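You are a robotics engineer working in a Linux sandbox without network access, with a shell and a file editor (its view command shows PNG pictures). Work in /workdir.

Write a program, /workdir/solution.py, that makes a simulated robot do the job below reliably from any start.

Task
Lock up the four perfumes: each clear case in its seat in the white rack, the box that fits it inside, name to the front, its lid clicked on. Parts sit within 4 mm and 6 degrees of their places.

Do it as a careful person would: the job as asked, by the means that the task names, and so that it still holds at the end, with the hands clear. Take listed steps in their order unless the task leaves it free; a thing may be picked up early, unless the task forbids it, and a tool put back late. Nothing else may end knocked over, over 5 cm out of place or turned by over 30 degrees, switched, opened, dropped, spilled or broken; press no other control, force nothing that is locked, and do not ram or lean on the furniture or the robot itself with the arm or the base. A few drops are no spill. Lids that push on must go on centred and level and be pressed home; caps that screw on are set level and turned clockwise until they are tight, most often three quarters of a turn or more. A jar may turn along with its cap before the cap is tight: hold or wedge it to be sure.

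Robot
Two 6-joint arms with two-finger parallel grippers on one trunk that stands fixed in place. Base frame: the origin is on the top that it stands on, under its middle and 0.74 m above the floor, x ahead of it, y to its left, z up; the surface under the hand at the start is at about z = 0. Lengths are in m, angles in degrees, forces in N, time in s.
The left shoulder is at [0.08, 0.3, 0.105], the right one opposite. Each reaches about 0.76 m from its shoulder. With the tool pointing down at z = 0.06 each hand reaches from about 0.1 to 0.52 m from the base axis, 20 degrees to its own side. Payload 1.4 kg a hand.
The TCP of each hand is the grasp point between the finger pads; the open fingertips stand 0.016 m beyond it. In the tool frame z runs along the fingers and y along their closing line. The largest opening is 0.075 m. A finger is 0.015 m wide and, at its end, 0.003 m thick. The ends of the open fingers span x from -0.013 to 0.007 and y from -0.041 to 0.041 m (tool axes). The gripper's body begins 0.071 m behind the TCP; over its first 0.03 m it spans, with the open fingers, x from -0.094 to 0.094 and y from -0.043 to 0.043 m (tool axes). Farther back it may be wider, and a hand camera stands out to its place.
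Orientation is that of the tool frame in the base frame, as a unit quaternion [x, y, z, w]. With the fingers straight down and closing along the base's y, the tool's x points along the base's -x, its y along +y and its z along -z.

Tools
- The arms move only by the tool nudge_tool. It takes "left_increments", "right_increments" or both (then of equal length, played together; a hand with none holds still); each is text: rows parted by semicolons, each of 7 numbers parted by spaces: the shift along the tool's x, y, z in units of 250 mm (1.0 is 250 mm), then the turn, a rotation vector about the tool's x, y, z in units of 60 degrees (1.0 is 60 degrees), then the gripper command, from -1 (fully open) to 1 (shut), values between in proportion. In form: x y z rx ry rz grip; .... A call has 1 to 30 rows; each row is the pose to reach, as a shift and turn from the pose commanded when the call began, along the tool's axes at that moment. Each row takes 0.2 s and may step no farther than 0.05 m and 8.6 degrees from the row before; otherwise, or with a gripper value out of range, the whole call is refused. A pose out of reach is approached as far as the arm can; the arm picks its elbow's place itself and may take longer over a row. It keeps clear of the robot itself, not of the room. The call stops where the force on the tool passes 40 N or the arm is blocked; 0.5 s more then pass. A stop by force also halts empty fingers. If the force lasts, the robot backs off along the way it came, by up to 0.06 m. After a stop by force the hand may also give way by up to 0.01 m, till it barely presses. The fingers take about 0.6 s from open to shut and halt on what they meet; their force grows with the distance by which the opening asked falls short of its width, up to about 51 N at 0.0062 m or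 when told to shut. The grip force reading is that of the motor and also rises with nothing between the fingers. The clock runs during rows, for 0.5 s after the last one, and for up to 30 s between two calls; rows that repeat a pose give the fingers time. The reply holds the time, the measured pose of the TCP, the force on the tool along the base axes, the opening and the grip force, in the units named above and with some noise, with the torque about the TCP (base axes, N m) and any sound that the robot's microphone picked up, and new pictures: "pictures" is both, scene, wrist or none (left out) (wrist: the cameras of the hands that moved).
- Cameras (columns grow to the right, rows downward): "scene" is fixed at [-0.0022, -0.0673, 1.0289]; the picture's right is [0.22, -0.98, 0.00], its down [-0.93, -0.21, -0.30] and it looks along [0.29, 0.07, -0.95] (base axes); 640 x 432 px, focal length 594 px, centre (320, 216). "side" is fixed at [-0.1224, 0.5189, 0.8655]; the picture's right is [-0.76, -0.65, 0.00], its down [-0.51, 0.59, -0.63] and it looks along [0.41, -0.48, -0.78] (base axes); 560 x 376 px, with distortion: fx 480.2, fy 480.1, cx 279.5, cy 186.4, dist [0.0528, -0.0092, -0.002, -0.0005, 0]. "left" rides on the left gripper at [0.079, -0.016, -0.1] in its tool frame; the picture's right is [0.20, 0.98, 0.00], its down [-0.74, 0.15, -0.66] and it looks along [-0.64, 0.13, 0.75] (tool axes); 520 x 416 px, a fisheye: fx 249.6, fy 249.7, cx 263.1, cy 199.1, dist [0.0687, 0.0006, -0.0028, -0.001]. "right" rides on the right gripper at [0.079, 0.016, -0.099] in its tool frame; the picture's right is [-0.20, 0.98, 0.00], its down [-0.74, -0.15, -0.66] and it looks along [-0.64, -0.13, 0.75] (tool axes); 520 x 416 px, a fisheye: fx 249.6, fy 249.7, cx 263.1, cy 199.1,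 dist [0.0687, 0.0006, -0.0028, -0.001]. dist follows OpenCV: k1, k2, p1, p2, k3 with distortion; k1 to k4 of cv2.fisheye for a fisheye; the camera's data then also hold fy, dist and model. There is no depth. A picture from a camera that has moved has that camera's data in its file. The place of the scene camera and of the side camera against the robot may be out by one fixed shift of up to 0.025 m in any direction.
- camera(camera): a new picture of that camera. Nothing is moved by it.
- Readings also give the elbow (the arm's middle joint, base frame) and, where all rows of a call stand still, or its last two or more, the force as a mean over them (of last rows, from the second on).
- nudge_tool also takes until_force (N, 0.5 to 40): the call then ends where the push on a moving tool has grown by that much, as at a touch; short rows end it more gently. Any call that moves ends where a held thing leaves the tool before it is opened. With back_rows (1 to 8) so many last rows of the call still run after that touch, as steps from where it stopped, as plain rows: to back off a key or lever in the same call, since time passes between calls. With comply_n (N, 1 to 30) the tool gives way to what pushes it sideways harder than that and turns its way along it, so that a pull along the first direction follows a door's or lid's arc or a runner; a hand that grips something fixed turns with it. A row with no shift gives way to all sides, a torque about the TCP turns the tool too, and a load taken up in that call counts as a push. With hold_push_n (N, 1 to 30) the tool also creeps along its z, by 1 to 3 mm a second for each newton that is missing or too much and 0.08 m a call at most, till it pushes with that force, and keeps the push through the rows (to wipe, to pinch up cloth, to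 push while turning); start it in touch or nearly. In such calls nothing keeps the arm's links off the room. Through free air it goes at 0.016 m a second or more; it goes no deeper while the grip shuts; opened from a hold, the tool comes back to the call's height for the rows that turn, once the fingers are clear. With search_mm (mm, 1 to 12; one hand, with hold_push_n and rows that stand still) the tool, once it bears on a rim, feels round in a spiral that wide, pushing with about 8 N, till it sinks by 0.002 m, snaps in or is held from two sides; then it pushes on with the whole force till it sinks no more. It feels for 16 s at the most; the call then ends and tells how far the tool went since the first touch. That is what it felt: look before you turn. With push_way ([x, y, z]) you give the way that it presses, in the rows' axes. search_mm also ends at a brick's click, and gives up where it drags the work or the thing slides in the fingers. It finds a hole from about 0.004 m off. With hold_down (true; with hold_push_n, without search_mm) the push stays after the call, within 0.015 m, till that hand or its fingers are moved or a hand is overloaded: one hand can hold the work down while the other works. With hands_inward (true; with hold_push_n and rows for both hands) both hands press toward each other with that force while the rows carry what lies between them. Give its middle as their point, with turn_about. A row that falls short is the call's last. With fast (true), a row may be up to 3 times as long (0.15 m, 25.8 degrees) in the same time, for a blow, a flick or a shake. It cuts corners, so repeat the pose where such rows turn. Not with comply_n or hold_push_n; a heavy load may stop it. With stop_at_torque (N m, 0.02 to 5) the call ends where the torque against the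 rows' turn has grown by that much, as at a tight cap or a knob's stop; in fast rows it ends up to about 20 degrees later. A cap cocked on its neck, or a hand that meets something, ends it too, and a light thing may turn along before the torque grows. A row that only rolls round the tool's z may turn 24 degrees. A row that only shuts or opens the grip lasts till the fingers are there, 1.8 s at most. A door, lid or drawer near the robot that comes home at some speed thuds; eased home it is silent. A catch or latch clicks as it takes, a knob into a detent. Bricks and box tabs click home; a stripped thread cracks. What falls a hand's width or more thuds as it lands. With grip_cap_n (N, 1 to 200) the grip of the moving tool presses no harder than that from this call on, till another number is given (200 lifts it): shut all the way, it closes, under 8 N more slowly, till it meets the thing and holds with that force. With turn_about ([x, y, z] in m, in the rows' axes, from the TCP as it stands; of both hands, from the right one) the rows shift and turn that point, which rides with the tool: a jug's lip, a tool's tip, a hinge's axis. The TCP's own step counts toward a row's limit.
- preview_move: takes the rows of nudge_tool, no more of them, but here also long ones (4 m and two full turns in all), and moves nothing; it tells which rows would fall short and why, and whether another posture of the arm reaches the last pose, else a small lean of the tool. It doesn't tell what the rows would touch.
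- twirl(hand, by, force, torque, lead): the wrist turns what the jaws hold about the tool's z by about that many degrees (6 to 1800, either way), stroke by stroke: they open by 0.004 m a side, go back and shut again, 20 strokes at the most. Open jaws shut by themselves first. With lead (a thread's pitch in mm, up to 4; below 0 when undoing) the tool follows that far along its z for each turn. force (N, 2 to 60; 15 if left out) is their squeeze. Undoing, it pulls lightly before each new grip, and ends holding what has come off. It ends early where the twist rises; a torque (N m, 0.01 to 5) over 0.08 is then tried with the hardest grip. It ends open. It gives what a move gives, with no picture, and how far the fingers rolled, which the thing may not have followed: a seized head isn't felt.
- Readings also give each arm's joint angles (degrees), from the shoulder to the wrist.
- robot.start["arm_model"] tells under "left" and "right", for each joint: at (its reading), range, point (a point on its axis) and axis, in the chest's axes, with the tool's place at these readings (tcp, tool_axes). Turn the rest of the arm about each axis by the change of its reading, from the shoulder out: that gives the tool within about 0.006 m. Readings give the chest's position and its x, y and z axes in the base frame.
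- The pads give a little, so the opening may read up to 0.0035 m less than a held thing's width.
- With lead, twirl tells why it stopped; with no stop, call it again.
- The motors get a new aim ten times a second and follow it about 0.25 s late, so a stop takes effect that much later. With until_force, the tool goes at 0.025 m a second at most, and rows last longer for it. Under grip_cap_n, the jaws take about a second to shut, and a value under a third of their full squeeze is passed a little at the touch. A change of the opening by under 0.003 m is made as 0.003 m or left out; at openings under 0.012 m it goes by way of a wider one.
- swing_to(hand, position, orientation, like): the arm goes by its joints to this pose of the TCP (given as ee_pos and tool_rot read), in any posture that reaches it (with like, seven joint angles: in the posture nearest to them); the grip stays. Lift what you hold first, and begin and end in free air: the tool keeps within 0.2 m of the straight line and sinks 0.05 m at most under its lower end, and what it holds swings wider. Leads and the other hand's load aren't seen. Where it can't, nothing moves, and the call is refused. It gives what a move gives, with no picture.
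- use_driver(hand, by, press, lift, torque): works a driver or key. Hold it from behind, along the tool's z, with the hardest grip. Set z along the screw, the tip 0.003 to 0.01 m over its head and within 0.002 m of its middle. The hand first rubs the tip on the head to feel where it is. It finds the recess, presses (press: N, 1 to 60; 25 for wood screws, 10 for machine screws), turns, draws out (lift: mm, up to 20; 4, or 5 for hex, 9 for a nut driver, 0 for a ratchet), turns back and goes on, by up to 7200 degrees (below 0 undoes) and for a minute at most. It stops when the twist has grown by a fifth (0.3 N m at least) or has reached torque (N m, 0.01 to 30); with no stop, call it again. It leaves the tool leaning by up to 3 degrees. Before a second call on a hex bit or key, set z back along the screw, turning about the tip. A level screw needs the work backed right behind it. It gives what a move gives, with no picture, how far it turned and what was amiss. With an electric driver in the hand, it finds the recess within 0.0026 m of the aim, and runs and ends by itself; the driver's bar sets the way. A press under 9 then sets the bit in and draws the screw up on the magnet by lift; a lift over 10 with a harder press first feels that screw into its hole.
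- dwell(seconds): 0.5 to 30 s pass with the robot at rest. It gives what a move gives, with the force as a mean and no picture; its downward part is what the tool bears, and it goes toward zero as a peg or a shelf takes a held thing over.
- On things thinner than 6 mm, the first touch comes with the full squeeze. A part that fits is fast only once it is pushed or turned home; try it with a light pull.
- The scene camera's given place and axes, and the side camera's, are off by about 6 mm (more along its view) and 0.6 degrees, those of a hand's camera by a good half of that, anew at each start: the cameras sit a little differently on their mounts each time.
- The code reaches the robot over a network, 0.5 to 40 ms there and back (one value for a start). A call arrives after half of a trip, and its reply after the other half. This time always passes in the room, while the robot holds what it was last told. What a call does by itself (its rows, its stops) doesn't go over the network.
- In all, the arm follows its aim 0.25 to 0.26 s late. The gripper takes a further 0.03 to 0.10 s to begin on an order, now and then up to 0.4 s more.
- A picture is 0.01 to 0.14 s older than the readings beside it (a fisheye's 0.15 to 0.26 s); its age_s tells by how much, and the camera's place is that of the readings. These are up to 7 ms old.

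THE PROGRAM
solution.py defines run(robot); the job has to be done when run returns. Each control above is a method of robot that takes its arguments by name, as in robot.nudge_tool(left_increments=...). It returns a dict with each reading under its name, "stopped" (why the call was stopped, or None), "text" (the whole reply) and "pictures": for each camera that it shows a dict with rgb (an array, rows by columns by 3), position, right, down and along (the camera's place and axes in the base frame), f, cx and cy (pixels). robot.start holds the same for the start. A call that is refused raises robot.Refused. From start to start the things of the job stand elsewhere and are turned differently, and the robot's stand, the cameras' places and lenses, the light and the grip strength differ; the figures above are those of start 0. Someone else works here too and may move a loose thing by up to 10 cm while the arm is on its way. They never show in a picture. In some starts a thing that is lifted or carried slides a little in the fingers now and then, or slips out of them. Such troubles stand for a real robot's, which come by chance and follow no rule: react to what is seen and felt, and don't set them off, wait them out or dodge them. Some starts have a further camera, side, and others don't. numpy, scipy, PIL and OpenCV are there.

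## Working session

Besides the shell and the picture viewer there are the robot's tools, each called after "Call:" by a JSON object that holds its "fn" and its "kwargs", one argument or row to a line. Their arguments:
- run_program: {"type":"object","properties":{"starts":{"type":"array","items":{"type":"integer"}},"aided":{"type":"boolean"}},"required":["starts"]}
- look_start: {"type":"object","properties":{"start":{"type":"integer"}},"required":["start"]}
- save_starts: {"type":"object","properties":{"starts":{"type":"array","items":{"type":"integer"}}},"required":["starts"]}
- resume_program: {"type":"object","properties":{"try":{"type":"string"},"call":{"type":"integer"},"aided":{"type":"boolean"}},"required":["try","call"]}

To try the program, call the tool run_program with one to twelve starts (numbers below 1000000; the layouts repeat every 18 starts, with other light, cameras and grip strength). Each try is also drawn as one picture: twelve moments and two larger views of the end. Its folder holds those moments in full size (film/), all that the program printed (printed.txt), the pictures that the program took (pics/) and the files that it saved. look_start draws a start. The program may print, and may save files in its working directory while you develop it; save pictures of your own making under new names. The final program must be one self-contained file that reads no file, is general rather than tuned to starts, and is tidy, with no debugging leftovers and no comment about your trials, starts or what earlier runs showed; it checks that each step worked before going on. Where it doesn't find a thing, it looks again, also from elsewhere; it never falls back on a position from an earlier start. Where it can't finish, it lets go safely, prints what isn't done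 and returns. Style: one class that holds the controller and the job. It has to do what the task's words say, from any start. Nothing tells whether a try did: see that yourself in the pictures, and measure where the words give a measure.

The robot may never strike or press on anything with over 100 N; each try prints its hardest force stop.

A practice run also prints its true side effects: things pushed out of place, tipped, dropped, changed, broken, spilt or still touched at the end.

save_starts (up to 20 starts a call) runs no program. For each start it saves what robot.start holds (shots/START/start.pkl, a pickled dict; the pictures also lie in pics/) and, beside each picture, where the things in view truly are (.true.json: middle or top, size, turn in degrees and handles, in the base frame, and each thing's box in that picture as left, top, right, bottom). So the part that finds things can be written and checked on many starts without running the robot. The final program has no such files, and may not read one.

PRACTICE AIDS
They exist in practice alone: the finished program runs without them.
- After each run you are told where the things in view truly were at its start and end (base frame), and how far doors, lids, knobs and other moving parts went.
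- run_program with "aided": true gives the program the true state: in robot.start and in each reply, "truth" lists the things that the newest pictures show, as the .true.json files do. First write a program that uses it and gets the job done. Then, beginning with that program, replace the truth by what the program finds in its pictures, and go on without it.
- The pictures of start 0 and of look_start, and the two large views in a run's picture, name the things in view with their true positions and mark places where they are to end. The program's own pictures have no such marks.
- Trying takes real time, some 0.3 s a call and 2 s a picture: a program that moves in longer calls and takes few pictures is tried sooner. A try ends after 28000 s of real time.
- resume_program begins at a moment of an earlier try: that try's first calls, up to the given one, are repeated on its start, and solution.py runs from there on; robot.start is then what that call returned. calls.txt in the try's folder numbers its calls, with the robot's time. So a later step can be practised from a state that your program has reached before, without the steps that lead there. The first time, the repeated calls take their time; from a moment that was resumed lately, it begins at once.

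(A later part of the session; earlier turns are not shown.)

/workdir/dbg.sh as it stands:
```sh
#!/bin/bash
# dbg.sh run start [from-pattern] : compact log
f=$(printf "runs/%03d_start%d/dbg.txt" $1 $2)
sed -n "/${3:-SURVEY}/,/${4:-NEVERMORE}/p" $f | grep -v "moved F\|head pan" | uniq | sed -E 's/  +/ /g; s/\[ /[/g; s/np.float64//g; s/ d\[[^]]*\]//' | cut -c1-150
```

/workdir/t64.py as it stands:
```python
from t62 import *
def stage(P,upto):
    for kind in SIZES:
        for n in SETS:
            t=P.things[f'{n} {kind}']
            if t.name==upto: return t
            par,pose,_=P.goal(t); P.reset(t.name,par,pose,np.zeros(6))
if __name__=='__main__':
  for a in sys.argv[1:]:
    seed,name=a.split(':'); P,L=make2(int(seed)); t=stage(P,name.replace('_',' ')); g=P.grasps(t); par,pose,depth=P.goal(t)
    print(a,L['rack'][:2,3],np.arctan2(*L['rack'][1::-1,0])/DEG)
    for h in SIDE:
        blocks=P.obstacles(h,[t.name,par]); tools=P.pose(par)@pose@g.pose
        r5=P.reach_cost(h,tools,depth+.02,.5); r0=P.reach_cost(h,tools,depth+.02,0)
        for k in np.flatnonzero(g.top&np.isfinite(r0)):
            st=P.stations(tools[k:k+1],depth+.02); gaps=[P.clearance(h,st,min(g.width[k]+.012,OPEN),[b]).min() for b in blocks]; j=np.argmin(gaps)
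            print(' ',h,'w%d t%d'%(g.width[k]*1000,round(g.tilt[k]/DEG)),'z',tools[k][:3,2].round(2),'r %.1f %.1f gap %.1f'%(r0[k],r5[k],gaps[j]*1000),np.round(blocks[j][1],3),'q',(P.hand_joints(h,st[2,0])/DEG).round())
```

```bash
cd /workdir && cat src/p3.py
```

```text
    # ------------------------------------------------------------------ planning

    @staticmethod
    def hand_points(opening):
        """Points on the hand with the radius to keep round each, in tool axes."""
        points = [(0.079, 0, -0.1, 0.024), (0.04, 0, -0.125, 0.012), (0, 0, -0.125, 0.012),
                  (-0.044, 0, -0.125, 0.036), (-0.044, 0, -0.165, 0.04)]
        for s in (-1, 1):
            for z, back, thick in ((0.016, -0.007, 0.003), (0, -0.014, 0.007), (-0.016, -0.024, 0.012),
                                   (-0.033, -0.035, 0.017), (-0.052, -0.048, 0.023), (-0.071, -0.09, 0.023)):
                points += [(x, s * (opening / 2 + y), z, 0) for x in (0.007, back) for y in (0, thick)]
            points += [(x, s * 0.032, -0.085, 0.014) for x in (-0.082, -0.056, -0.03, -0.005)]
        points += [(x, 0, -0.085, 0.014) for x in (-0.082, -0.044, -0.005)]
        return np.array(points)

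    def arm_points(self, hand, q):
        """Points along the arm's links with their radii."""
        frames = chain(hand, q + self.mean[hand, 'zero'])
        local = ((1, [(0, 0, 0.09), (0, 0, 0.18), (0, 0, 0.264)], 0.05),
                 (2, [(0.07, 0, 0.06), (0.13, 0, 0.06), (0.19, 0, 0.06), (0.245, 0, 0.06)], 0.042),
                 (3, [(0.074, 0, 0), (0.074, 0, 0.04)], 0.042))
        points = np.concatenate([apply(self.mean[hand, 'base'] @ frames[k], np.array(p)) for k, p, _ in local], -2)
        return points, np.concatenate([np.full(len(p), radius) for _, p, radius in local])

    def arm_blocks(self, hand, q, berth=0):
        """Blocks (pose, size) that cover an arm and a berth round it."""
        points, radii = self.arm_points(hand, q)
        blocks = [(shift(*(p - [0, 0, r])), (2 * r,) * 3) for p, r in zip(points, radii + berth)]
        return blocks + [(self.hand_pose(hand, q) @ shift(0.005, 0, -0.2 - berth), np.add((0.2, 0.13, 0.22), [2 * berth, 2 * berth, berth]))]

    def obstacles(self, hand, ignore=(), other_arm=PARK):
        """Blocks (pose, size) that the hand must not touch."""
        blocks = [(shift(0, 0, -1), (4, 4, 1))] + [(shift(x, y, 0), size) for x, y, size in STAND]
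        blocks += self.arm_blocks(OTHER[hand], other_arm)
        blocks.append((shift(0.4, self.pose('rack')[1, 3] - 1.02, 0), (2, 1, 1)))
        blocks.append((shift(1.19, 0, 0), (1, 3, 1)))
        blocks.append((shift(0.4, self.clutter + 0.5, 0), (2, 1, 0.11)))
        blocks.append((shift(0.96, self.clutter + 0.5, 0), (1, 1, 0.28)))
        ignore = {*ignore, self.arms[hand].held} - {None}
        return blocks + [self.block(t) for t in self.things.values() if t.found and not ignore & {t.name, t.parent}]

    def clearance(self, hand, poses, opening, blocks, held=None):
        """For each tool pose, the least gap between the arm and the blocks.

        held gives the points of a thing in the hand, in tool axes.
        """
        local = self.hand_points(opening)
        if held is not None:
            local = np.vstack([local, np.pad(held, ((0, 0), (0, 1)))])
        links, link_radii = self.arm_points(hand, self.hand_joints(hand, poses))
        gap = np.full(poses.shape[:-2], 0.05)
        for points, radii in ((apply(poses, local[:, :3]), local[:, 3]), (links[..., 2:, :], link_radii[2:])):
            flat = points.reshape(-1, 3)
            middle, reach = (flat.max(0) + flat.min(0)) / 2, np.linalg.norm(np.ptp(flat, axis=0)) / 2
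            for T, size in blocks:
                if box_distance(middle, T, size) < reach + 0.1:
                    gap = np.minimum(gap, (box_distance(points, T, size) - radii).min(-1))
        return gap

    def held_points(self, hand):
        name = self.arms[hand].held
        return None if name is None else apply(self.mean[name], box_points(self.things[name].size, (4, 3, 5)))

    @staticmethod
    def strain(q, spare=0):
        """A cost for postures near the joints' limits; infinite where no room is left to spare."""
        room = np.minimum(q - LOW, HIGH - q) / DEG - MARGIN
        cost = 2 * (np.clip(1 - room / [10, 10, 25, 6, 30, 8], 0, None) ** 2).sum(-1) + 0.05 * ((q - PARK)[..., 4:] ** 2).sum(-1)
        return np.where((room < np.maximum(spare * np.array([2, 2, 8, 2.5, 4, 5]), -MARGIN)).any(-1), np.inf, cost)

    def grasps(self, thing):
        """All ways to hold a thing, as the tool's poses in its frame. The first is the present one, if it is held."""
        sink, axes, rows = {'case': 0.008, 'box': 0.004, 'lid': 0.005}[thing.kind], np.eye(3), []
        for closing in np.flatnonzero(thing.size < 0.0725):
            for out in (sign * axes[face] for face in range(3) if face != closing for sign in (1, -1)):
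                point = [0, 0, thing.size[2] / 2] + out * (thing.size / 2 - sink)
                for y in (axes[closing], -axes[closing]):
                    square = frame(np.c_[np.cross(y, -out), y, -out], point)
                    rows += [(square @ turn(1, -tilt), tilt) for tilt in np.arange(-50, 61, 5) * DEG]
        pose, tilt = (np.array(column) for column in zip(*rows))
        body = self.hand_points(OPEN)
        body = body[body[:, 3] > 0]
        free = (box_distance(apply(pose, body[:, :3]), np.eye(4), thing.size) - body[:, 3]).min(-1) > 0.008
        pose, tilt = pose[free], tilt[free]
        top = (pose @ turn(1, tilt))[:, 2, 2] < -0.9
        if thing.parent in SIDE:
            now = inv(self.mean[thing.name])
            nearest = np.linalg.norm((pose - now)[:, :3] * [1, 1, 1, 50], axis=(1, 2)).argmin()
            pose, tilt, top = np.vstack([now[None], pose]), np.r_[tilt[nearest], tilt], np.r_[top[nearest], top]
        width = thing.size[np.abs(pose[:, :3, 1]).argmax(1)]
        cost = 3 * (width > 0.066) + 2 * (width > 0.07) + 0.3 * (width > 0.05) + 0.2 * ((tilt - 15 * DEG) / (25 * DEG)) ** 2
        cost += min(thing.setbacks, 4) / 2 * self.random.random(len(cost))
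        return SimpleNamespace(pose=pose, tilt=tilt, top=top, width=width, cost=cost)

    @staticmethod
    def stations(poses, rise, back=BACK):
        """For tool poses at a thing: these, the poses drawn back from it, and those lifted with it."""
        return np.stack([poses, poses @ shift(0, 0, -back), shift(0, 0, rise) @ poses])

    def reach_cost(self, hand, poses, rise, spare, back=BACK):
        strain = self.strain(self.hand_joints(hand, self.stations(poses, rise, back)), spare).max(0)
        return np.where(poses[..., 2, 2] > -0.3, np.inf, strain)

    def station_cost(self, hand, poses, widths, rise, blocks, spare, back=BACK):
        """The cost of taking or leaving a thing with each of these tool poses.

        With spare, there has to be room for the errors of the steps that come before.
        """
        cost = self.reach_cost(hand, poses, rise, spare, back)
        for width in set(widths):
            k = np.flatnonzero(np.isfinite(cost) & (widths == width))
            if len(k):
                stations = self.stations(poses[k], rise)
                gap = self.clearance(hand, stations, min(width + 0.012, OPEN), blocks).min(0)
                body = self.clearance(hand, stations, 0.02, blocks[1:]).min(0)
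                cost[k] += np.where(gap < 0.002 + 0.003 * spare, np.inf, 3 * np.clip(1 - gap / 0.012, 0, 1) ** 2
                                    + 2 * np.clip(1 - body / 0.02, 0, 1) ** 2)
        return cost

    def goal(self, thing):
        """What a thing goes into or onto, its pose there, and how far it travels once it has entered."""
        case, box = self.mates(thing)
        if thing.kind == 'case':
            return 'rack', shift(SEATS[thing.index], 0, SEAT_FLOOR), RACK_SIZE[2] - SEAT_FLOOR
        if thing.kind == 'box':
            backward = self.pose(case.name)[:3, 0] @ self.pose('rack')[:3, 0] < 0
            return case.name, shift(0, 0, CASE_FLOOR) @ turn(2, backward * np.pi), case.size[2] - CASE_FLOOR
        foot = case.size[2] - LID_OVERLAP
        return case.name, shift(0, 0, foot), CASE_FLOOR + box.size[2] - foot

    def halves(self, thing):
        """The half turns that a thing may have at its goal. A box faces the front, also where it rides in its case."""
        _, box = self.mates(thing)
        if box.parent == thing.name:
            return [int(self.mean[box.name][0, 0] < 0)]
        return [0] if thing is box else [0, 1]

    def goal_options(self, hand, thing, grasps):
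        """For each grasp, the cost of putting the thing in its place, and the half turn to do it with.

        The usual room to spare is given up only at a high cost.
        """
        parent, pose, depth = self.goal(thing)
        blocks = self.obstacles(hand, [thing.name, parent][:1 + (thing.kind != 'case')])
        foot = inv(grasps.pose)[:, 0, 3] + 0.02 * np.cos(grasps.tilt)
        sight = 1.5 * np.clip((foot - 0.07) / 0.015, 0, None) ** 2 + 0.5 * ((grasps.tilt - 20 * DEG) / (20 * DEG)) ** 2
        sight += (thing.kind == 'lid') * np.clip((grasps.tilt - 30 * DEG) / (6 * DEG), 0, None)
        costs = np.full((2, len(sight)), np.inf)
        present = (np.arange(len(sight)) == 0) & (thing.parent in SIDE)
        for half in self.halves(thing):
            tools = self.pose(parent) @ pose @ turn(2, half * np.pi) @ grasps.pose
            for k, spare in ((grasps.top & ~present, 0.5), (grasps.top & present & (not thing.bad_grip), 0)):
                costs[half, k] = np.min([14 * cut + self.station_cost(hand, tools[k], grasps.width[k], depth + 0.02 * (1 - cut), blocks,
                                                                      spare - cut, LEAST_BACK if cut else BACK) for cut in (0, 0.5, 1)], 0)
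        return costs.min(0) + sight, costs.argmin(0)

    def rise(self, thing):
        """How far a thing has to be lifted to be well clear of the table and of whatever it stands in."""
        points, rises = apply(self.pose(thing.name), box_points(thing.size, (4, 3, 9))), np.arange(0.02, 0.12, 0.005)
        hollow = [t for t in self.things.values() if t.found and t.kind == 'case' and t is not thing]
        inside = [any(box_distance(points + [0, 0, rise], self.pose(t.name), t.size).min() < -0.003 for t in hollow) for rise in rises]
        return rises[np.argmin(inside)] + 0.01

    def pick_options(self, hand, thing, grasps):
        """For each grasp, the cost of picking the thing up where it is, and the tool's pose for that."""
        leans = np.array([0, 6, -6, 12, -12, 18, -18]) * DEG
        poses = self.pose(thing.name) @ grasps.pose @ turn(1, grasps.tilt) @ turn(0, leans)[:, None] @ turn(1, -grasps.tilt)
        costs = np.full(poses.shape[:2], np.inf)
        if thing.parent in SIDE:
            costs[0, 0] = 0 if thing.parent == hand else np.inf
        else:
            blocks, rise = self.obstacles(hand, [thing.name]), self.rise(thing)
            for price, back in ((0, BACK), (7, LEAST_BACK)):
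                for k, lean in enumerate(leans):
                    left = (costs.min(0) > price + 2) & np.isinf(costs[k]) & (grasps.width + 0.1 * abs(lean) < OPEN)
                    cost = self.station_cost(hand, poses[k, left], grasps.width[left], rise, blocks, 0, back)
                    costs[k, left] = price + abs(lean) / (4 * DEG) + cost
        return costs.min(0) + grasps.cost, poses[costs.argmin(0), np.arange(costs.shape[1])]

    def stands(self, thing, grasps):
        """Random poses in which the thing can be set down on the table.

        Returns them with the cost of a stop there, and what it costs each hand at least to reach them with each grasp.
        """
        x, y = np.meshgrid(np.arange(0.12, 0.52, 0.01), np.arange(-0.4, 0.44, 0.01))
        spots = np.c_[x.ravel(), y.ravel(), np.full(x.size, 0.01)]
        blocks = [b for b in self.obstacles('left', [thing.name])[1:] if b[0][2, 3] < 0.08]
        room = np.min([box_distance(spots, T, size) for T, size in blocks], 0)
        hand_points, upright = self.hand_points(OPEN), not thing.fallen
        poses, stops, costs = [], [], []
        for number, rest in enumerate(rests(thing)[:1 if upright else 6]):
            gap = room - np.hypot(*(np.abs(rest[:2, :3]) @ thing.size)) / 2
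            k = self.random.choice(np.flatnonzero(gap >= min(0.015, gap.max())), 150 if number else 700)
            pose = shift(spots[k, 0], spots[k, 1], 0) @ turn(2, self.random.uniform(-np.pi, np.pi, len(k))) @ rest
            if thing.stand is not None and np.allclose(thing.stand[2], rest[2], atol=0.002):
                pose[0], gap[k[0]] = thing.stand, 0.06
            tools = rest @ grasps.pose
            low = (apply(tools, hand_points[:, :3])[..., 2] - hand_points[:, 3]).min(1)
            usable = (tools[:, 2, 2] < -0.3) & (low > 0.002)
            cost = np.full((len(k), len(SIDE), len(tools)), np.inf)
            for h, hand in enumerate(SIDE):
                cost[:, h, usable] = self.reach_cost(hand, pose[:, None] @ grasps.pose[usable], 0.03, 1)
            poses.append(pose)
            stops.append(REGRIP + np.clip(1 - gap[k] / 0.06, 0, 1))
            costs.append(cost.reshape(len(k), -1))
        return np.concatenate(poses), np.concatenate(stops), np.concatenate(costs)

    def plan(self, thing):
        """The next step for a thing on its cheapest way to the goal, with stops on the table to be gripped anew.

        There is none for a thing that is too hemmed in to be gripped.
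        """
        grasps = self.grasps(thing)
        count, hands = len(grasps.pose), list(SIDE)
        pick, tools = map(np.concatenate, zip(*(self.pick_options(hand, thing, grasps) for hand in hands)))
        goal, halves = map(np.concatenate, zip(*(self.goal_options(hand, thing, grasps) for hand in hands)))

        def step(way, stand=None):
            return SimpleNamespace(hand=hands[way // count], width=grasps.width[way % count], tool=tools[way],
                                   half=halves[way], stand=stand)

        if (pick + goal).min() < REGRIP + 1:
            return step((pick + goal).argmin())
        held = thing.parent in SIDE
        grasps.pose[0] = grasps.pose[0] @ shift(0, 0, -0.006 * held)  # the fingertips may brush the table at a stop
        stands, stop, reach = self.stands(thing, grasps)
        blocks, unchecked = [self.obstacles(hand, [thing.name]) for hand in hands], np.ones(len(stands), bool)
        extra = np.tile(grasps.cost, len(hands))
        extra[::count] += np.inf if held else 0
        for doubt in np.linspace(0, 2.5, 120) ** 2:
            ahead = goal
            for _ in range(5 if thing.fallen else 2):
                onward = (reach + (extra + ahead)).min(1) + stop + doubt * unchecked
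                ahead = np.minimum(goal, (reach + onward[:, None]).min(0))
            first = way = (pick + ahead).argmin()
            if not np.isfinite(pick[way] + ahead[way]):
                break
            path = []
            while goal[way] > ahead[way] and len(path) < 5:
                path.append((reach[:, way] + onward).argmin())
                way = (reach[path[-1]] + extra + ahead).argmin()
            if not unchecked[path].any():
                return step(first, stands[path[0]] if path else None)
            for k in {k for k in path if unchecked[k]}:
                reach[k] = np.concatenate([self.station_cost(hand, stands[k] @ grasps.pose, grasps.width, 0.03, b, 1)
                                           for hand, b in zip(hands, blocks)])
                unchecked[k] = False
        if np.isfinite(pick + goal).any():
            return step((pick + goal).argmin())
        way = hands.index(thing.parent) * count if held else 0
        for k in np.argsort(reach[:, way] + stop)[:100 * held]:
            tool = stands[k] @ grasps.pose[:1]
            if np.isfinite(self.station_cost(thing.parent, tool, grasps.width[:1], 0.03, blocks[way // count], 0)[0]):
                return step(way, stands[k])
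        if held or np.isinf(goal).all():
            raise Trouble('there is no way to its place')
        return None

    def plan_drag(self, thing):
        """A hand, the pose that sets its shut fingertips on top of a thing, and a shift toward more room."""
        middle = self.pose(thing.name) @ shift(0, 0, thing.size[2] / 2)
        top = middle[:3, 3] + [0, 0, (thing.size / 2 / (np.abs(middle[2, :3]) + 1e-6)).min()]
        ways = apply(turn(2, np.arange(36) * 10 * DEG), np.array([[0.05, 0, 0]]))
        points = apply(self.pose(thing.name), box_points(thing.size, (4, 4, 4))) + np.linspace(0.25, 1, 4)[:, None, None, None] * ways
        room = np.min([box_distance(points, T, size).min(-1) for T, size in self.obstacles('left', [thing.name])[1:]], 0)
        worth = np.minimum(room, 5 * room).mean(0) - 0.2 * np.linalg.norm((top + ways[:, 0])[:, :2] - [0.25, 0], axis=1)
        way = shift(*ways[(worth + self.random.normal(0, 0.001 * thing.setbacks, len(ways))).argmax(), 0])
        yaw, tilt = self.random.uniform([0, -20], [360, 45], (400, 2)).T * DEG
        tools = shift(*top) @ turn(2, yaw) @ turn(1, np.pi - tilt) @ shift(0, 0, -FINGERTIPS[0, 2])
        costs = np.array([sum(self.station_cost(hand, poses, 0 * tilt, 0.03, self.obstacles(hand, [thing.name]), 0)
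                              for poses in (tools, way @ tools)) + (tilt / 0.5) ** 2 for hand in SIDE])
        if np.isinf(costs).all():
            raise Trouble('it is out of reach')
        hand, k = np.unravel_index(costs.argmin(), costs.shape)
        return list(SIDE)[hand], tools[k], way

    def viewpoint(self, point, wish):
        """A free hand and its readings for a good view of a point; wish gives the cost of directions from there.

        The other arm is taken to be parked, unless it holds something; then it is left room to lower that.
        """
        options = []
        for hand, arm in self.arms.items():
            if arm.held is None:
                other = self.arms[OTHER[hand]]
                blocks = self.obstacles(hand, (), other.q if other.held else PARK)
                if other.held:
                    berth = 0.03 + 0.003 * self.things[other.held].setbacks
                    blocks += self.arm_blocks(OTHER[hand], other.q + np.array([0, 7, 2, 0, 0, 0]) * DEG, berth)
                azimuth, roll, slant, far = self.random.uniform([0, 0, 0.2, 0], [6.3, 6.3, 1.15, 1], (6000, 4)).T
                distance = 0.2 + 0.3 * far ** 2
                cameras = shift(*point) @ turn(2, azimuth) @ turn(0, np.pi - slant) @ turn(2, roll) @ shift(0, 0, -distance)
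                tools = cameras @ turn(0, -18 * DEG) @ inv(arm.camera)
                q = self.hand_joints(hand, tools)
                cost = self.strain(q) + wish(unit(cameras[:, :3, 3] - point)) + 0.2 * np.abs(q - arm.q).max(1) + 5 * distance
                k = np.flatnonzero(np.isfinite(cost) & (tools[:, 2, 3] > 0.16) & (cameras[:, 2, 3] > 0.17))
                k = k[np.argsort(cost[k])[:400]]
                if len(k):
                    k = k[self.clearance(hand, tools[k], OPEN, blocks) > 0.025][:40]
                for j in k:
                    near = point + 0.25 * (cameras[j, :3, 3] - point)
                    options.append((cost[j] + 2 * ~self.unhidden(cameras[j, :3, 3], near[None], None)[0], hand, q[j]))
        if not options:
            raise Trouble('no place to look from')
        return min(options, key=lambda o: o[0])[1:]

    def route(self, hand, end):
        """A free path in the joints from where the arm is to the readings end."""
        arm = self.arms[hand]
        start, blocks, held = arm.q, self.obstacles(hand, (), self.arms[OTHER[hand]].q), self.held_points(hand)
        ends = self.hand_pose(hand, np.array([start, end]))
        end_gaps = self.clearance(hand, ends, arm.opening, blocks, held)

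        def lack(path):
            q = np.vstack([np.linspace(a, b, int(np.abs(b - a).max() / 0.05) + 2) for a, b in zip(path, path[1:])])
            poses = self.hand_pose(hand, q)
            away = np.linalg.norm(poses[:, None, :3, 3] - ends[:, :3, 3], axis=-1)
            wanted = np.minimum((end_gaps - 0.002 + 0.2 * away).min(1), 0.02)
            return (wanted - self.clearance(hand, poses, arm.opening, blocks, held)).max()

        paths = [np.array([start, end])]
        for a, b in ((0.12, 0.12), (0.3, 0.12), (0.12, 0.3), (0.3, 0.3), (0.5, 0.5), (0.8, 0.8)):
            paths.append(np.array([start, raised(start, a), raised(end, b), end]))
        for height in (0.05, 0.1):
            a, b = np.clip(self.hand_joints(hand, shift(0, 0, height) @ ends), LOW + 0.07, HIGH - 0.07)
            paths += [np.array([start, a, raised(a, share), raised(b, share), b, end]) for share in (0.1, 0.3, 0.5)]
        for scatter in np.linspace(0.1, 0.25, 150):
            vias = [raised(q, self.random.uniform(0.05, 0.8)) + self.random.normal(0, scatter, 6) for q in (start, end)]
            paths.append(np.array([start, *np.clip(vias, LOW + 0.07, HIGH - 0.07), end]))
        lacks = []
        for path in paths:
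            lacks.append(lack(path))
            if lacks[-1] <= 0:
                return path
        if min(lacks) > 0.008:
            raise Trouble('no free path')
        return paths[np.argmin(lacks)]
```

```bash
cd /workdir && cat src/p5.py
```

```text
    # ------------------------------------------------------------------ looking

    def look(self, hand, thing):
        """Takes a picture and tells whether the thing shows near where it is expected.

        Other things that are plainly gone from their places on the table count as lost.
        """
        self.loosen(thing.name, self.slack(thing) / 10)
        picture = self.picture(hand)
        for name, fit in self.track(picture, [thing.name]).items():
            other = self.things[name]
            if other.parent is None and other.setbacks < 2 and fit is not None and fit.count >= 50 and fit.quality < 0.3:
                other.found = False
            elif other.kind == 'case' and other.done:
                self.confine(other)
        return thing.name in picture.used

    def confine(self, case):
        """Draws what is believed of a seated case back into the room that its seat leaves it."""
        pose, room = self.mean[case.name], spread([0.001, 0.001, 0.0005], [0.4, 0.4, 1.5])
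        error = to_twist(inv(self.goal(case)[1] @ turn(2, np.pi * (pose[0, 0] < 0))) @ pose) / room
        J = np.eye(len(self.cov))[self.slot[case.name]] / room[:, None]
        beyond = np.abs(error) > 1
        self.correct(3 * J[beyond], 3 * (0.7 * np.sign(error) - error)[beyond])

    def lost(self):
        return [t for t in self.things.values() if not t.found and t.setbacks < PATIENCE]

    def watch(self, hand, thing):
        """Looks at a thing before working with it, and breaks off if something is amiss."""
        if not self.look(hand, thing):
            thing.found, thing.bad_grip = (True, True) if thing.parent in SIDE else (False, False)
            raise Trouble('it is not where it should be')
        if self.lost():
            raise Trouble(f'the {self.lost()[0].name} has been moved')

    def face(self, point, wish):
        """Turns a camera on a point, from a direction that costs little by wish. Returns its hand."""
        for hand, arm in self.arms.items():
            if arm.held:
                self.travel(hand, PARK)
        hand, q = self.viewpoint(point, wish)
        self.travel(OTHER[hand], PARK)
        self.travel(hand, q)
        return hand

    def bearing(self, hand, point):
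        """The direction from a point to the hand's camera."""
        return unit((self.pose(hand) @ self.arms[hand].camera)[:3, 3] - point)

    def assist(self, thing):
        """Brings the free hand's camera to where it looks at the held thing across the other camera's view."""
        point = self.pose(thing.name)[:3, 3] - [0, 0, 0.025]
        own = unit(self.bearing(thing.parent, point)[:2])
        self.travel(*self.viewpoint(point, lambda way: 3 * np.abs(way[:, :2] @ own) + 4 * way[:, 2]))

    def survey(self, jitter):
        """Looks over the table with both hands."""
        pictures = []
        for hand in SIDE:
            self.follow(hand, [joints_for(hand, shift(-0.01, 0, 0.06) @ self.pose(hand) @ turn(1, -10 * DEG)), PARK])
        for hand in SIDE:
            taken = []
            for q in SURVEY + self.random.uniform(-jitter, jitter, SURVEY.shape) * [1, 0, 0, 1, 1, 2]:
                self.follow(hand, [q])
                taken.append(self.picture(hand))
            self.follow(hand, [PARK])
            self.find_fingers(taken)
            pictures += [taken[k] for k in (4, 2, 3, 5, 1, 0)]
        self.read_survey(pictures)

    def search(self, thing):
        """Looks for a lost thing from more and more places round where it was last, but not among the testers."""
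        thing.setbacks += 1
        for hand, arm in self.arms.items():
            self.travel(hand, raised(arm.q, 0.5))
            if arm.held is None and arm.opening < OPEN - 0.005:
                self.set_opening(hand, OPEN)
        pictures, directions, border = [], [np.zeros(3)], self.clutter + 0.04 * (thing.kind == 'case')
        x, y = np.clip(self.pose(thing.name)[:2, 3], (0.15, -0.45), (0.55, min(border, 0.45)))
        for radius in (0.15, 0.22, 0.3, 0.45):
            area = (max(x - radius, 0.03), min(x + radius, 0.7), max(y - radius, -0.62), min(y + radius, border))
            for angle in self.random.uniform(0, 6.3) + np.arange(3) * 120 * DEG:
                point = np.array([x, y, 0.02]) + (radius - 0.15) * np.array([np.cos(angle), np.sin(angle), 0])
                point = np.clip(point, (0.15, -0.45, 0), (0.55, 0.45, 1))
                hand = self.face(point, lambda way: sameness(way, directions))
                pictures.append(self.picture(hand))
                directions.append(self.bearing(hand, point))
                self.track(pictures[-1])
            if self.find_lost(thing, pictures, area):
                break
        else:
            thing.setbacks += 5
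            raise Trouble(f'the {thing.name} is not to be found')
        if thing.kind in SIZES:
            self.inspect(thing)
            self.clutter = max(self.clutter, self.pose(thing.name)[1, 3] + 0.06)
            thing.done = thing.kind != 'lid' and self.in_place(thing)
            if thing.done:
                self.attach(thing.name, self.goal(thing)[0])

    def inspect(self, thing):
        """Looks at the marked faces of a thing till it is sure which way round it is."""
        directions = [np.zeros(3)]
        while self.orient(thing) < 1 and len(directions) < 5:
            pose = self.pose(thing.name) @ shift(0, 0, thing.size[2] / 2)
            normal = pose[:3, 1 if thing.kind == 'box' else 2]
            hand = self.face(pose[:3, 3], lambda way: sameness(way, directions) - 5 * np.abs(way @ normal))
            self.track(self.picture(hand), [thing.name])
            directions.append(self.bearing(hand, pose[:3, 3]))

    def in_place(self, thing):
        """Whether a thing has gone all the way in; the walls round it then hold it to its place."""
        parent, pose, _ = self.goal(thing)
        top = shift(0, 0, thing.size[2])
        errors = [to_twist(inv(self.pose(parent) @ pose @ turn(2, half * np.pi) @ top) @ self.pose(thing.name) @ top)
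                  for half in self.halves(thing)]
        return (np.abs(errors) < spread([0.01, 0.01, 0.005], [7, 7, 15])).all(1).any()

    def recheck(self, thing):
        """Looks from several sides at a thing that should be in its place. If it isn't, it is loose or lost.

        A filled case is judged by its box, which shows better and is askew if the case has been tipped.
        """
        (case, box), directions, score = self.mates(thing), [np.zeros(3)], 0
        witness = box if box.parent == case.name else case
        top = (self.pose(witness.name) @ [0, 0, witness.size[2], 1])[:3]
        self.loosen(case.name, spread(0.003, 4))
        thing.setbacks += 0.5
        while abs(score) < 15 and len(directions) < 5:
            hand = self.face(top, lambda way: sameness(way, directions))
            thing.found = True
            fit = self.track(self.picture(hand), [witness.name])[witness.name]
            score += 0 if fit is None else (fit.quality - 0.55) * fit.count
            directions.append(self.bearing(hand, top))
        witness.found = score > 0
        for part in (witness, case):
            part.done = part.found and self.in_place(part)
            if not part.done:
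                self.attach(part.name, None)

    # ------------------------------------------------------------------ the job

    def pick(self, thing, step):
        """Grips a thing and lifts it. Tells whether it did; a thing that stands otherwise needs a new plan."""
        hand, arm, expected = step.hand, self.arms[step.hand], self.pose(thing.name)
        back = BACK if np.isfinite(self.reach_cost(hand, step.tool, 0, 0)) else LEAST_BACK
        blocks, stations = self.obstacles(hand, [thing.name]), self.stations(step.tool, 0, back)
        openings = np.minimum(step.width + np.array([0.03, 0.024, 0.018, 0.012]), OPEN)
        self.set_opening(hand, next((o for o in openings if self.clearance(hand, stations, o, blocks).min() > 0.006), openings[-1]))
        self.travel(hand, self.hand_joints(hand, stations[1]))
        self.watch(hand, thing)
        self.orient(thing)
        if np.linalg.norm(to_twist(inv(expected) @ self.pose(thing.name)) / spread(0.012, 10)) > 1:
            return False
        hold, opening = inv(expected) @ step.tool @ shift(0, -arm.centre, 0), arm.opening
        if opening - step.width < 0.01:
            self.straddle(hand, thing, hold)
        else:
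            self.glide(hand, self.pose(thing.name) @ hold @ shift(0, 0, -min(back, 0.035)), self.pose(thing.name) @ hold, step=0.007)
        if not -0.0035 < self.set_opening(hand, 0, grip_cap_n=GRIP[thing.kind]) - step.width < 0.006:
            thing.found = False
            self.set_opening(hand, opening)
            self.glide(hand, self.pose(hand) @ shift(0, 0, -BACK))
            raise Trouble('the grip missed')
        self.take(hand, thing)
        self.glide(hand, shift(0, 0, self.rise(thing)) @ self.pose(hand))
        arm.opening = self.reply[hand + '_grip_width']
        closing = np.abs(self.mean[thing.name] @ thing.sides)[:, 1, :3].argmax(1)
        misfit = np.abs(thing.size[closing] - SQUASH - arm.opening)
        thing.marks -= 20 * (misfit > misfit.min())
        thing.bad_grip = misfit.min() > 0.002
        self.orient(thing)
        if self.look(hand, thing):
            arm.centre += 0.6 * ((self.mean[thing.name] @ [0, 0, thing.size[2] / 2, 1])[1] - arm.centre)
        return True

    def straddle(self, hand, thing, hold):
        """Lowers the open fingers round a thing that barely fits between them, to the pose hold in its frame."""
        grip = self.pose(thing.name) @ hold
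        level = inv(grip) @ shift(*grip[:3, 3]) @ turn(2, np.arctan2(-grip[0, 1], grip[1, 1]))

        def target(height):
            return self.pose(thing.name) @ hold @ level @ shift(0, 0, height)

        self.glide(hand, shift(0, 0, 0.032) @ grip)
        for trim in range(3):
            self.watch(hand, thing)
            if self.settle(hand, level, target(0.018), 0.012, (0.2, 1, 0, 0.02, 0.005, 0.02), 0.0004) < 0.0006 and trim:
                break
        lag = self.lower(hand, level, target(0.009))
        if lag > 0.009 or self.lower(hand, level, target(-lag)) > lag + 0.006:
            self.lower(hand, level, target(0.035), pace=0.015)
            raise Trouble('the fingers do not pass')

    def take(self, hand, thing):
        """Notes that the fingers have shut on a thing, which squares and centres it between them."""
        self.attach(thing.name, hand)
        self.arms[hand].held = thing.name
        pose = self.mean[thing.name]
        axis = pose[:3, np.abs(pose[1, :3]).argmax()]
        pose = from_twist(np.r_[0, 0, 0, np.cross(axis, [0, np.sign(axis[1]), 0])]) @ pose
        self.mean[thing.name] = shift(0, self.arms[hand].centre - (pose @ [0, 0, thing.size[2] / 2, 1])[1], 0) @ pose
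        self.loosen(thing.name, adjoint(inv(pose)) * spread([0.001, 0.002, 0.001], [1, 0.7, 1]))

    def release(self, hand, thing, parent, pose):
        """Lets go of a thing that will then have this pose in its parent's frame, and draws back."""
        arm = self.arms[hand]
        arm.held = None
        self.reset(thing.name, parent, pose, np.zeros(6))
        self.loosen(thing.name, self.slack(thing))
        self.set_opening(hand, min(arm.opening + 0.013, OPEN))
        self.glide(hand, self.pose(hand) @ shift(0, 0, -BACK))

    def drag(self, thing):
        """Draws a thing to where there is more room, with the shut fingertips pressed lightly on its top."""
        hand, tool, way = self.plan_drag(thing)
        above, pressed = shift(0, 0, 0.03) @ tool, shift(0, 0, -0.008) @ tool
        self.travel(OTHER[hand], PARK)
        self.set_opening(hand, 0, grip_cap_n=GRIP['box'])
        self.travel(hand, self.hand_joints(hand, above))
        self.watch(hand, thing)
        thing.found = False
        self.glide(hand, pressed, way @ pressed, way @ above, step=0.004)

    def put_down(self, hand, thing, stand):
        """Sets the held thing down on the table."""
        thing.stand = None
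        self.travel(hand, self.hand_joints(hand, shift(0, 0, 0.03) @ stand @ inv(self.mean[thing.name])))
        self.look(hand, thing)
        if self.lost():
            raise Trouble(f'the {self.lost()[0].name} has been moved')
        tool, points = stand @ inv(self.mean[thing.name]), self.hand_points(self.arms[hand].opening)
        body = points[points[:, 2] < -0.03]
        height = max(-0.003, (0.005 + body[:, 3] - apply(tool, body[:, :3])[:, 2]).max())
        if height > 0.008:
            raise Trouble('it has turned in the fingers')
        self.glide(hand, shift(0, 0, height + 0.013) @ tool, shift(0, 0, height) @ tool, step=0.005)
        thing.fallen = stand[2, 2] < 0.9
        self.release(hand, thing, None, stand)

    def insert(self, hand, thing, half):
        """Puts the held thing in its place and checks that it is there."""
        arm, (parent, pose, depth) = self.arms[hand], self.goal(thing)
        pose, hold = pose @ turn(2, half * np.pi), self.mean[thing.name]
        entry = LID_OVERLAP if thing.kind == 'lid' else depth
        gap, tolerance, levers = depth - entry + 0.01, TOLERANCE[thing.kind], (1, 1, 0, 0.015, 0.015, thing.size[0] / 2)

        def target(height):
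            return self.pose(parent) @ shift(0, 0, height) @ pose

        def tool(height):
            return target(height) @ inv(self.mean[thing.name])

        def height():
            return (inv(target(0)) @ self.pose(thing.name))[2, 3]

        def hover(rise):
            return self.landing(hand, self.mean[thing.name], target(entry + gap + rise), self.hand_joints(hand, tool(entry)))[2]

        def press(force):
            self.push(hand, self.pose(thing.name)[:3, 3], np.array([0, 0, -force]))

        def enter(hop, helped):
            """Lines the thing up, a hop aside, and lowers it. Tells whether it went in."""
            aside = shift(*(hop @ unit(self.mean[thing.name][:2, :2])), 0)
            for trim in range(3):
                self.watch(hand, thing)
                if np.linalg.norm(to_twist(inv(hold) @ self.mean[thing.name]) / spread(0.006, 5)) > 1:
                    raise Trouble('it has slid in the fingers')
                if helped:
                    self.look(OTHER[hand], thing)
                if trim == 0:
                    self.follow(hand, [hover(0)], pace=0.02)
                if self.settle(hand, self.mean[thing.name], target(entry) @ aside, gap, levers, tolerance) < 2 * tolerance and trim:
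                    break
            self.lower(hand, self.mean[thing.name], target(entry - 0.009))
            if height() > entry - 0.0035:
                press(8)
                self.look(OTHER[hand] if helped else hand, thing)
            if height() < entry - 0.0035:
                return True
            self.lower(hand, self.mean[thing.name], target(entry + gap + 0.005), pace=0.015)
            self.loosen(parent, self.slack(self.things[parent]) / 3)
            return False

        def seat():
            """Takes the thing that has entered all the way home. A box is let go where the fingers reach the rim."""
            if thing.kind == 'lid':
                for force in (8, 16, 24, 31):
                    press(force)
                    if self.snapped:
                        return
                raise Trouble('it does not click')
            fingers = apply(inv(self.mean[thing.name]), self.hand_points(arm.opening)[:, :3])
            rest = max(depth + 0.006 - fingers[:, 2].min(), -0.001)
            self.glide(hand, tool(rest), step=0.008 if thing.kind == 'box' else 0.003)
            if height() > rest + 0.004:
                press(8)
            if height() > rest + 0.005:
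                raise Trouble('it sticks')

        self.snapped = False
        self.travel(hand, hover(0.012))
        try:
            helped = False
            for tries, hop in enumerate(HOPS):
                if not helped and (tries or thing.kind == 'lid' or thing.setbacks > 1):
                    self.loosen(parent, self.slack(self.things[parent]) / 2)
                    helped = self.attempt(self.assist, thing)
                if enter(np.array(hop), helped):
                    break
            else:
                thing.bad_grip, self.things[parent].found = True, False
                raise Trouble('it does not go in')
            self.attempt(self.travel, OTHER[hand], PARK)
            seat()
        except Trouble:
            if arm.held is None or not (thing.kind == 'lid' and self.snapped):
                if arm.held and height() < depth + 0.008:
                    self.glide(hand, tool(depth + 0.02), step=0.005)
                raise
        thing.done = thing.kind == 'lid'
        self.release(hand, thing, parent, pose)
        if thing.kind == 'box':
            self.loosen(parent, self.slack(self.things[parent]))
        if not thing.done:
            thing.found = thing.done = self.look(hand, thing) and self.in_place(thing)

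    def handle(self, thing):
        """Brings a thing to its place, or to where it can be gripped better."""
        if self.lost():
            return (self.recheck if self.lost()[0].parent else self.search)(self.lost()[0])
        thing.setbacks += 0.5
        if thing.parent not in SIDE:
            self.inspect(thing)
            step = self.plan(thing)
            if step is None:
                return self.drag(thing)
            thing.stand = step.stand
            self.travel(OTHER[step.hand], PARK)
            if not self.pick(thing, step):
                return
        thing.bad_grip |= thing.setbacks > PATIENCE or not self.due(thing)  # it is then set down on the table
        step = self.plan(thing)
        self.travel(OTHER[step.hand], PARK)
        if step.stand is None:
            self.insert(step.hand, thing, step.half)
        else:
            self.put_down(step.hand, thing, step.stand)

    def due(self, thing):
        """Whether the parts of its set that come before a thing are in their places."""
        kinds = list(SIZES)
        return all(self.things[f'{SETS[thing.index]} {kind}'].done for kind in kinds[:kinds.index(thing.kind)])

    def next_thing(self):
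        """The thing to work on: one in a hand, else cases, then boxes, then lids. What gives trouble waits."""
        names = [f'{name} case' for name in SETS[::-1]] + [f'{name} {kind}' for kind in ('box', 'lid') for name in SETS]
        things = [self.things[name] for name in names]
        for thing in things:
            if thing.parent in SIDE:
                return thing if thing.setbacks < PATIENCE + 5 else None
        ready = [t for t in things if not t.done and t.setbacks < PATIENCE and self.due(t)]
        return min(ready, key=lambda t: t.setbacks // 6, default=None)

    def attempt(self, step, *arguments):
        """Runs a step and tells whether it went without trouble."""
        try:
            step(*arguments)
            return True
        except (Trouble, self.robot.Refused, ValueError) as trouble:
            print(f"{getattr(arguments[0], 'name', step.__name__)}: {trouble}")
            return False

    def run(self):
        if any(self.attempt(self.survey, jitter * DEG) for jitter in (0, 6, 10)):
            for _ in range(ROUNDS):
                while thing := self.next_thing():
                    if not self.attempt(self.handle, thing):
                        thing.setbacks += 0.5
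                for thing in self.things.values():
                    thing.setbacks = min(thing.setbacks, 2)  # what was given up may be easier now that the rest is done
        for hand in SIDE:
            self.attempt(self.travel, hand, PARK)
        for thing in self.things.values():
            if thing.kind in SIZES and not thing.done:
                print(f'Not done: the {thing.name} is not in its place.')


def run(robot):
    PerfumeLocker(robot).run()
```

```bash
cd /workdir && ./dbg.sh 30 412 | grep -v " pic \|settle" | head -90 | cut -c1-220; cat tr.py; cat t71.py; ls runs/030_start412 | tr '\n' ' '
```

```text
[30 73s] SURVEY missing [] marks [(5.6), (0.3), (2.1), (0.3)]
[30 73s] PLAN squat case right w43 t30 half1 at [350.9 154.3 0. ] up1.0 
[35 102s] grip 42.6 f29.2 centre 0.0
[50 132s] PLAN broad case left w43 t5 half0 at [416.2 269.9 0. ] up1.0 stand [170. 110.] up1
[57 154s] grip 42.6 f29.5 centre 0.0
[65 170s] PLAN broad case right w43 t10 half1 at [170. 110. 0.] up1.0 
[71 188s] grip 42.6 f27.9 centre -0.1
[91 233s] PLAN slim case left w56 t20 half1 at [448.8 157.3 0. ] up1.0 
[97 248s] grip 56.6 f28.2 centre 0.2
[113 279s] PLAN tall case left w45 t20 half0 at [338.4 259. 0. ] up1.0 
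[118 289s] grip 44.5 f27.9 centre 0.4
[136 325s] PLAN tall box right w36 t20 half0 at [477.6 -328.5 0. ] up1.0 stand [190. 100.] up1
[142 340s] grip 35.8 f18.3 centre -0.3
[150 358s] PLAN tall box left w36 t35 half0 at [190. 100. 0.] up1.0 
[156 375s] grip 35.8 f20.6 centre 0.4
[170 405s] view 44 right [70. -345. 235.3]
[171 405s] PLAN slim box right w48 t5 half0 at [211.6 -415.5 0. ] up1.0 stand [220. -400.] up1
[176 415s] grip 47.7 f19.2 centre -0.4
[183 427s] PLAN slim box right w48 t35 half0 at [220. -400. 0.] up1.0 
[188 437s] grip 47.7 f20.4 centre -0.4
[203 467s] PLAN broad box right w60 t20 half0 at [336.5 -323. 0. ] up1.0 
[208 479s] grip 59.8 f19.8 centre -0.4
[223 508s] view 58 right [289.7 -264.4 196.4]
[225 512s] view 59 right [407.2 -162.7 212.5]
[227 517s] view 60 right [246. -426.1 180.5]
[229 521s] view 61 right [451.1 -403. 272.9]
[230 521s] NO PLAN squat box
[230 521s] TROUBLE squat box Trouble('it is out of reach')
[232 534s] view 62 left [245.1 -171.2 199.5]
[235 542s] view 63 right [242. -402.2 200.7]
[237 548s] view 64 right [457. -123.9 230. ]
[239 553s] view 65 right [499.1 -351.7 282. ]
[240 553s] NO PLAN squat box
[240 553s] TROUBLE squat box Trouble('it is out of reach')
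[241 559s] view 66 right [280.2 -174.6 190.9]
[243 563s] view 67 right [353. -355.4 215.4]
[247 574s] view 68 left [483.6 -91.8 234.8]
[251 588s] view 69 right [317.4 -507.2 204.8]
[252 588s] NO PLAN squat box
[252 588s] TROUBLE squat box Trouble('it is out of reach')
[253 593s] view 70 right [278.1 -337.3 192.4]
[255 596s] view 71 right [316.5 -168.9 205.2]
[258 606s] view 72 left [466.6 3.6 216.7]
[261 616s] view 73 right [352. -523.3 190.3]
[262 616s] NO PLAN squat box
[262 616s] TROUBLE squat box Trouble('it is out of reach')
[263 622s] view 74 right [244.9 -215.4 187.1]
[265 626s] view 75 right [311.8 -415. 212.5]
[267 631s] view 76 right [397.5 -81.2 187.9]
[269 634s] view 77 right [470.4 -280. 267.2]
[270 634s] NO PLAN squat box
[270 634s] TROUBLE squat box Trouble('it is out of reach')
[271 639s] view 78 right [310.4 -220.8 207.8]
[273 642s] view 79 right [312.8 -456.6 198.4]
[276 652s] view 80 left [386.2 -3.2 212.8]
[279 661s] view 81 right [260. -343.4 183.6]
[280 661s] NO PLAN squat box
[280 661s] TROUBLE squat box Trouble('it is out of reach')
[280 661s] PLAN tall lid left w51 t20 half1 at [257.2 -139.7 0. ] up1.0 
[286 676s] grip 50.9 f30.3 centre 0.2
[306 726s] push [0 0 -8] rel [-0. -0.5 1.1 -0.2 -0.5 -0.4] clicked False
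[307 729s] NOTE ['heard: snap']
[308 730s] push [0 0 -16] rel [-0.5 0.2 -0.6 0. -0.5 -0.4] clicked True
[310 734s] PLAN slim lid right w49 t30 half0 at [295.5 -32.8 0. ] up1.0 
[316 749s] grip 48.6 f30.0 centre -0.5
[338 798s] push [0 0 -8] rel [0.6 0.4 1.1 0.2 1.4 0.2] clicked False
[339 800s] NOTE ['heard: snap']
[340 801s] push [0 0 -16] rel [0.5 -0.1 -0. 0.1 1.5 0.2] clicked True
[342 805s] PLAN broad lid right w49 t20 half0 at [266.2 -280.3 0. ] up1.0 
[347 816s] grip 48.6 f30.2 centre -0.5
[368 865s] push [0 0 -8] rel [0.6 -1. 1. 1. 0.1 -0.3] clicked False
[369 867s] NOTE ['heard: snap']
[370 868s] push [0 0 -16] rel [0.5 -1.5 -0.5 1. 0.2 -0.3] clicked True
[372 872s] NO PLAN squat box
[372 872s] TROUBLE squat box Trouble('it is out of reach')
[372 872s] NO PLAN squat box
[372 872s] TROUBLE squat box Trouble('it is out of reach')
[372 872s] NO PLAN squat box
[372 872s] TROUBLE squat box Trouble('it is out of reach')
[372 872s] NO PLAN squat box
[372 872s] TROUBLE squat box Trouble('it is out of reach')
[372 872s] NO PLAN squat box
[372 872s] TROUBLE squat box Trouble('it is out of reach')
[372 872s] NO PLAN squat box
[372 872s] TROUBLE squat box Trouble('it is out of reach')
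[372 872s] NO PLAN squat box
[372 872s] TROUBLE squat box Trouble('it is out of reach')
[372 872s] NO PLAN squat box
[372 872s] TROUBLE squat box Trouble('it is out of reach')
[372 872s] NO PLAN squat box
# replay from a checkpoint with the logged replies: R=replay(run,st,ck) -> P whose robot plays the log
from ts import *
class Tape:
    Refused=KeyError
    def __init__(s,L,i): s.L,s.i,s.start=L,i,load(0)
    def __getattr__(s,name):
        def call(**kw):
            s.i+=1; n,k,r=s.L[s.i]
            if n!=name or n=='camera' and k!=kw or n=='nudge_tool' and set(k)!=set(kw): raise EOFError((s.i,n,name))
            return r
        return call
def replay(run,st,n):
    pics,d,T=pickle.load(open(f'/workdir/runs/{run:03d}_start{st}/ck_{n}.pkl','rb'))
    P=PerfumeLocker(Tape(plog(run,st),n))
    for k,t in d['things'].items():
        t.outline=P.things[k].outline
        if not hasattr(t,'quarter'): t.quarter=P.things[k].quarter if len(t.sides)==len(P.things[k].sides) else None
    P.__dict__.update(d); return P
def lostpics(run,st,n,name,count=3):
    """state after the first views of a search, with their pictures"""
    P=replay(run,st,n); L=P.robot.L; pics=[]; i=n
    while len(pics)<count:
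        i+=1; nm,k,r=L[i]
        if nm=='camera': P.robot.i=i-1; pics.append(P.picture(k['camera'])); P.track(pics[-1]); pics[-1].truth=tmap(r.get('truth',[]))
        elif 'text' in r:
            P.reply=r
            for h in SIDE: P.arm_moved(h,[P.readings(h)])
    return P,pics
if __name__=='__main__':
    run,st,n=map(int,sys.argv[1:4]); name=sys.argv[4].replace('_',' '); P,pics=lostpics(run,st,n,name); t=P.things[name]
    x,y=np.clip(P.pose(name)[:2,3],(.15,-.45),(.55,.45)); r=.15; t0=time.time()
    ok=P.find_lost(t,pics,(max(x-r,.03),min(x+r,.7),max(y-r,-.62),min(y+r,.62))); print(ok,'%.1fs'%(time.time()-t0),(P.pose(name)@[0,0,t.size[2]/2,1])[:3]*1000,P.pose(name)[2,2],np.arctan2(*P.pose(name)[1::-1,0])/DEG,[(p.truth[name]['centre'],p.truth[name]['yaw']) for p in pics if name in p.truth][:1])
    ims=[]
    for p in pics:
        P.recall(p.hand,p); f=P.measure(p,t,P.slack(t)); R=60; sc=4
        c=P.project(p,(inv(P.camera_pose(p))@P.pose(name)@[0,0,t.size[2]*.5,1])[:3]); raw=canvas(p,sc,False); im=canvas(p,sc,True)
        if f: drawfit(im,f,sc)
        x=int(np.clip(c[0]-R,0,520-2*R))*sc; y=int(np.clip(c[1]-R,0,416-2*R))*sc
        ims+=[i[y:y+2*R*sc,x:x+2*R*sc] for i in (raw,im)]
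    mosaic('m0',ims[::2]+ims[1::2],3)
from t64 import *
import t62
plan0=PerfumeLocker.plan
def plan(P,t):
    s=plan0(P,t)
    if s is None:
        g=P.grasps(t); stands,stop,reach=P.stands(t,g); n=len(g.pose)
        for i,h in enumerate(SIDE):
            c=P.pick_options(h,t,g)[0]; go=P.goal_options(h,t,g)[0]
            print(t.name,P.pose(t.name)[:2,3],h,'picks',[(int(g.width[k]*1000),round(g.tilt[k]/DEG),bool(g.top[k]),round(c[k],1),int(np.isfinite(reach[:,i*n+k]).sum())) for k in np.flatnonzero(np.isfinite(c))],'goals',np.isfinite(go).sum())
        sys.exit()
    return s
PerfumeLocker.plan=plan; trial(int(sys.argv[1]))
calls.txt ck_113.pkl ck_136.pkl ck_150.pkl ck_168.pkl ck_183.pkl ck_203.pkl ck_222.pkl ck_230.pkl ck_240.pkl ck_252.pkl ck_262.pkl ck_270.pkl ck_280.pkl ck_30.pkl ck_310.pkl ck_342.pkl ck_372.pkl ck_50.pkl ck_65.pkl ck_91.pkl dbg.txt film film.png log.pkl pics printed.txt solution.py states.pkl 
```

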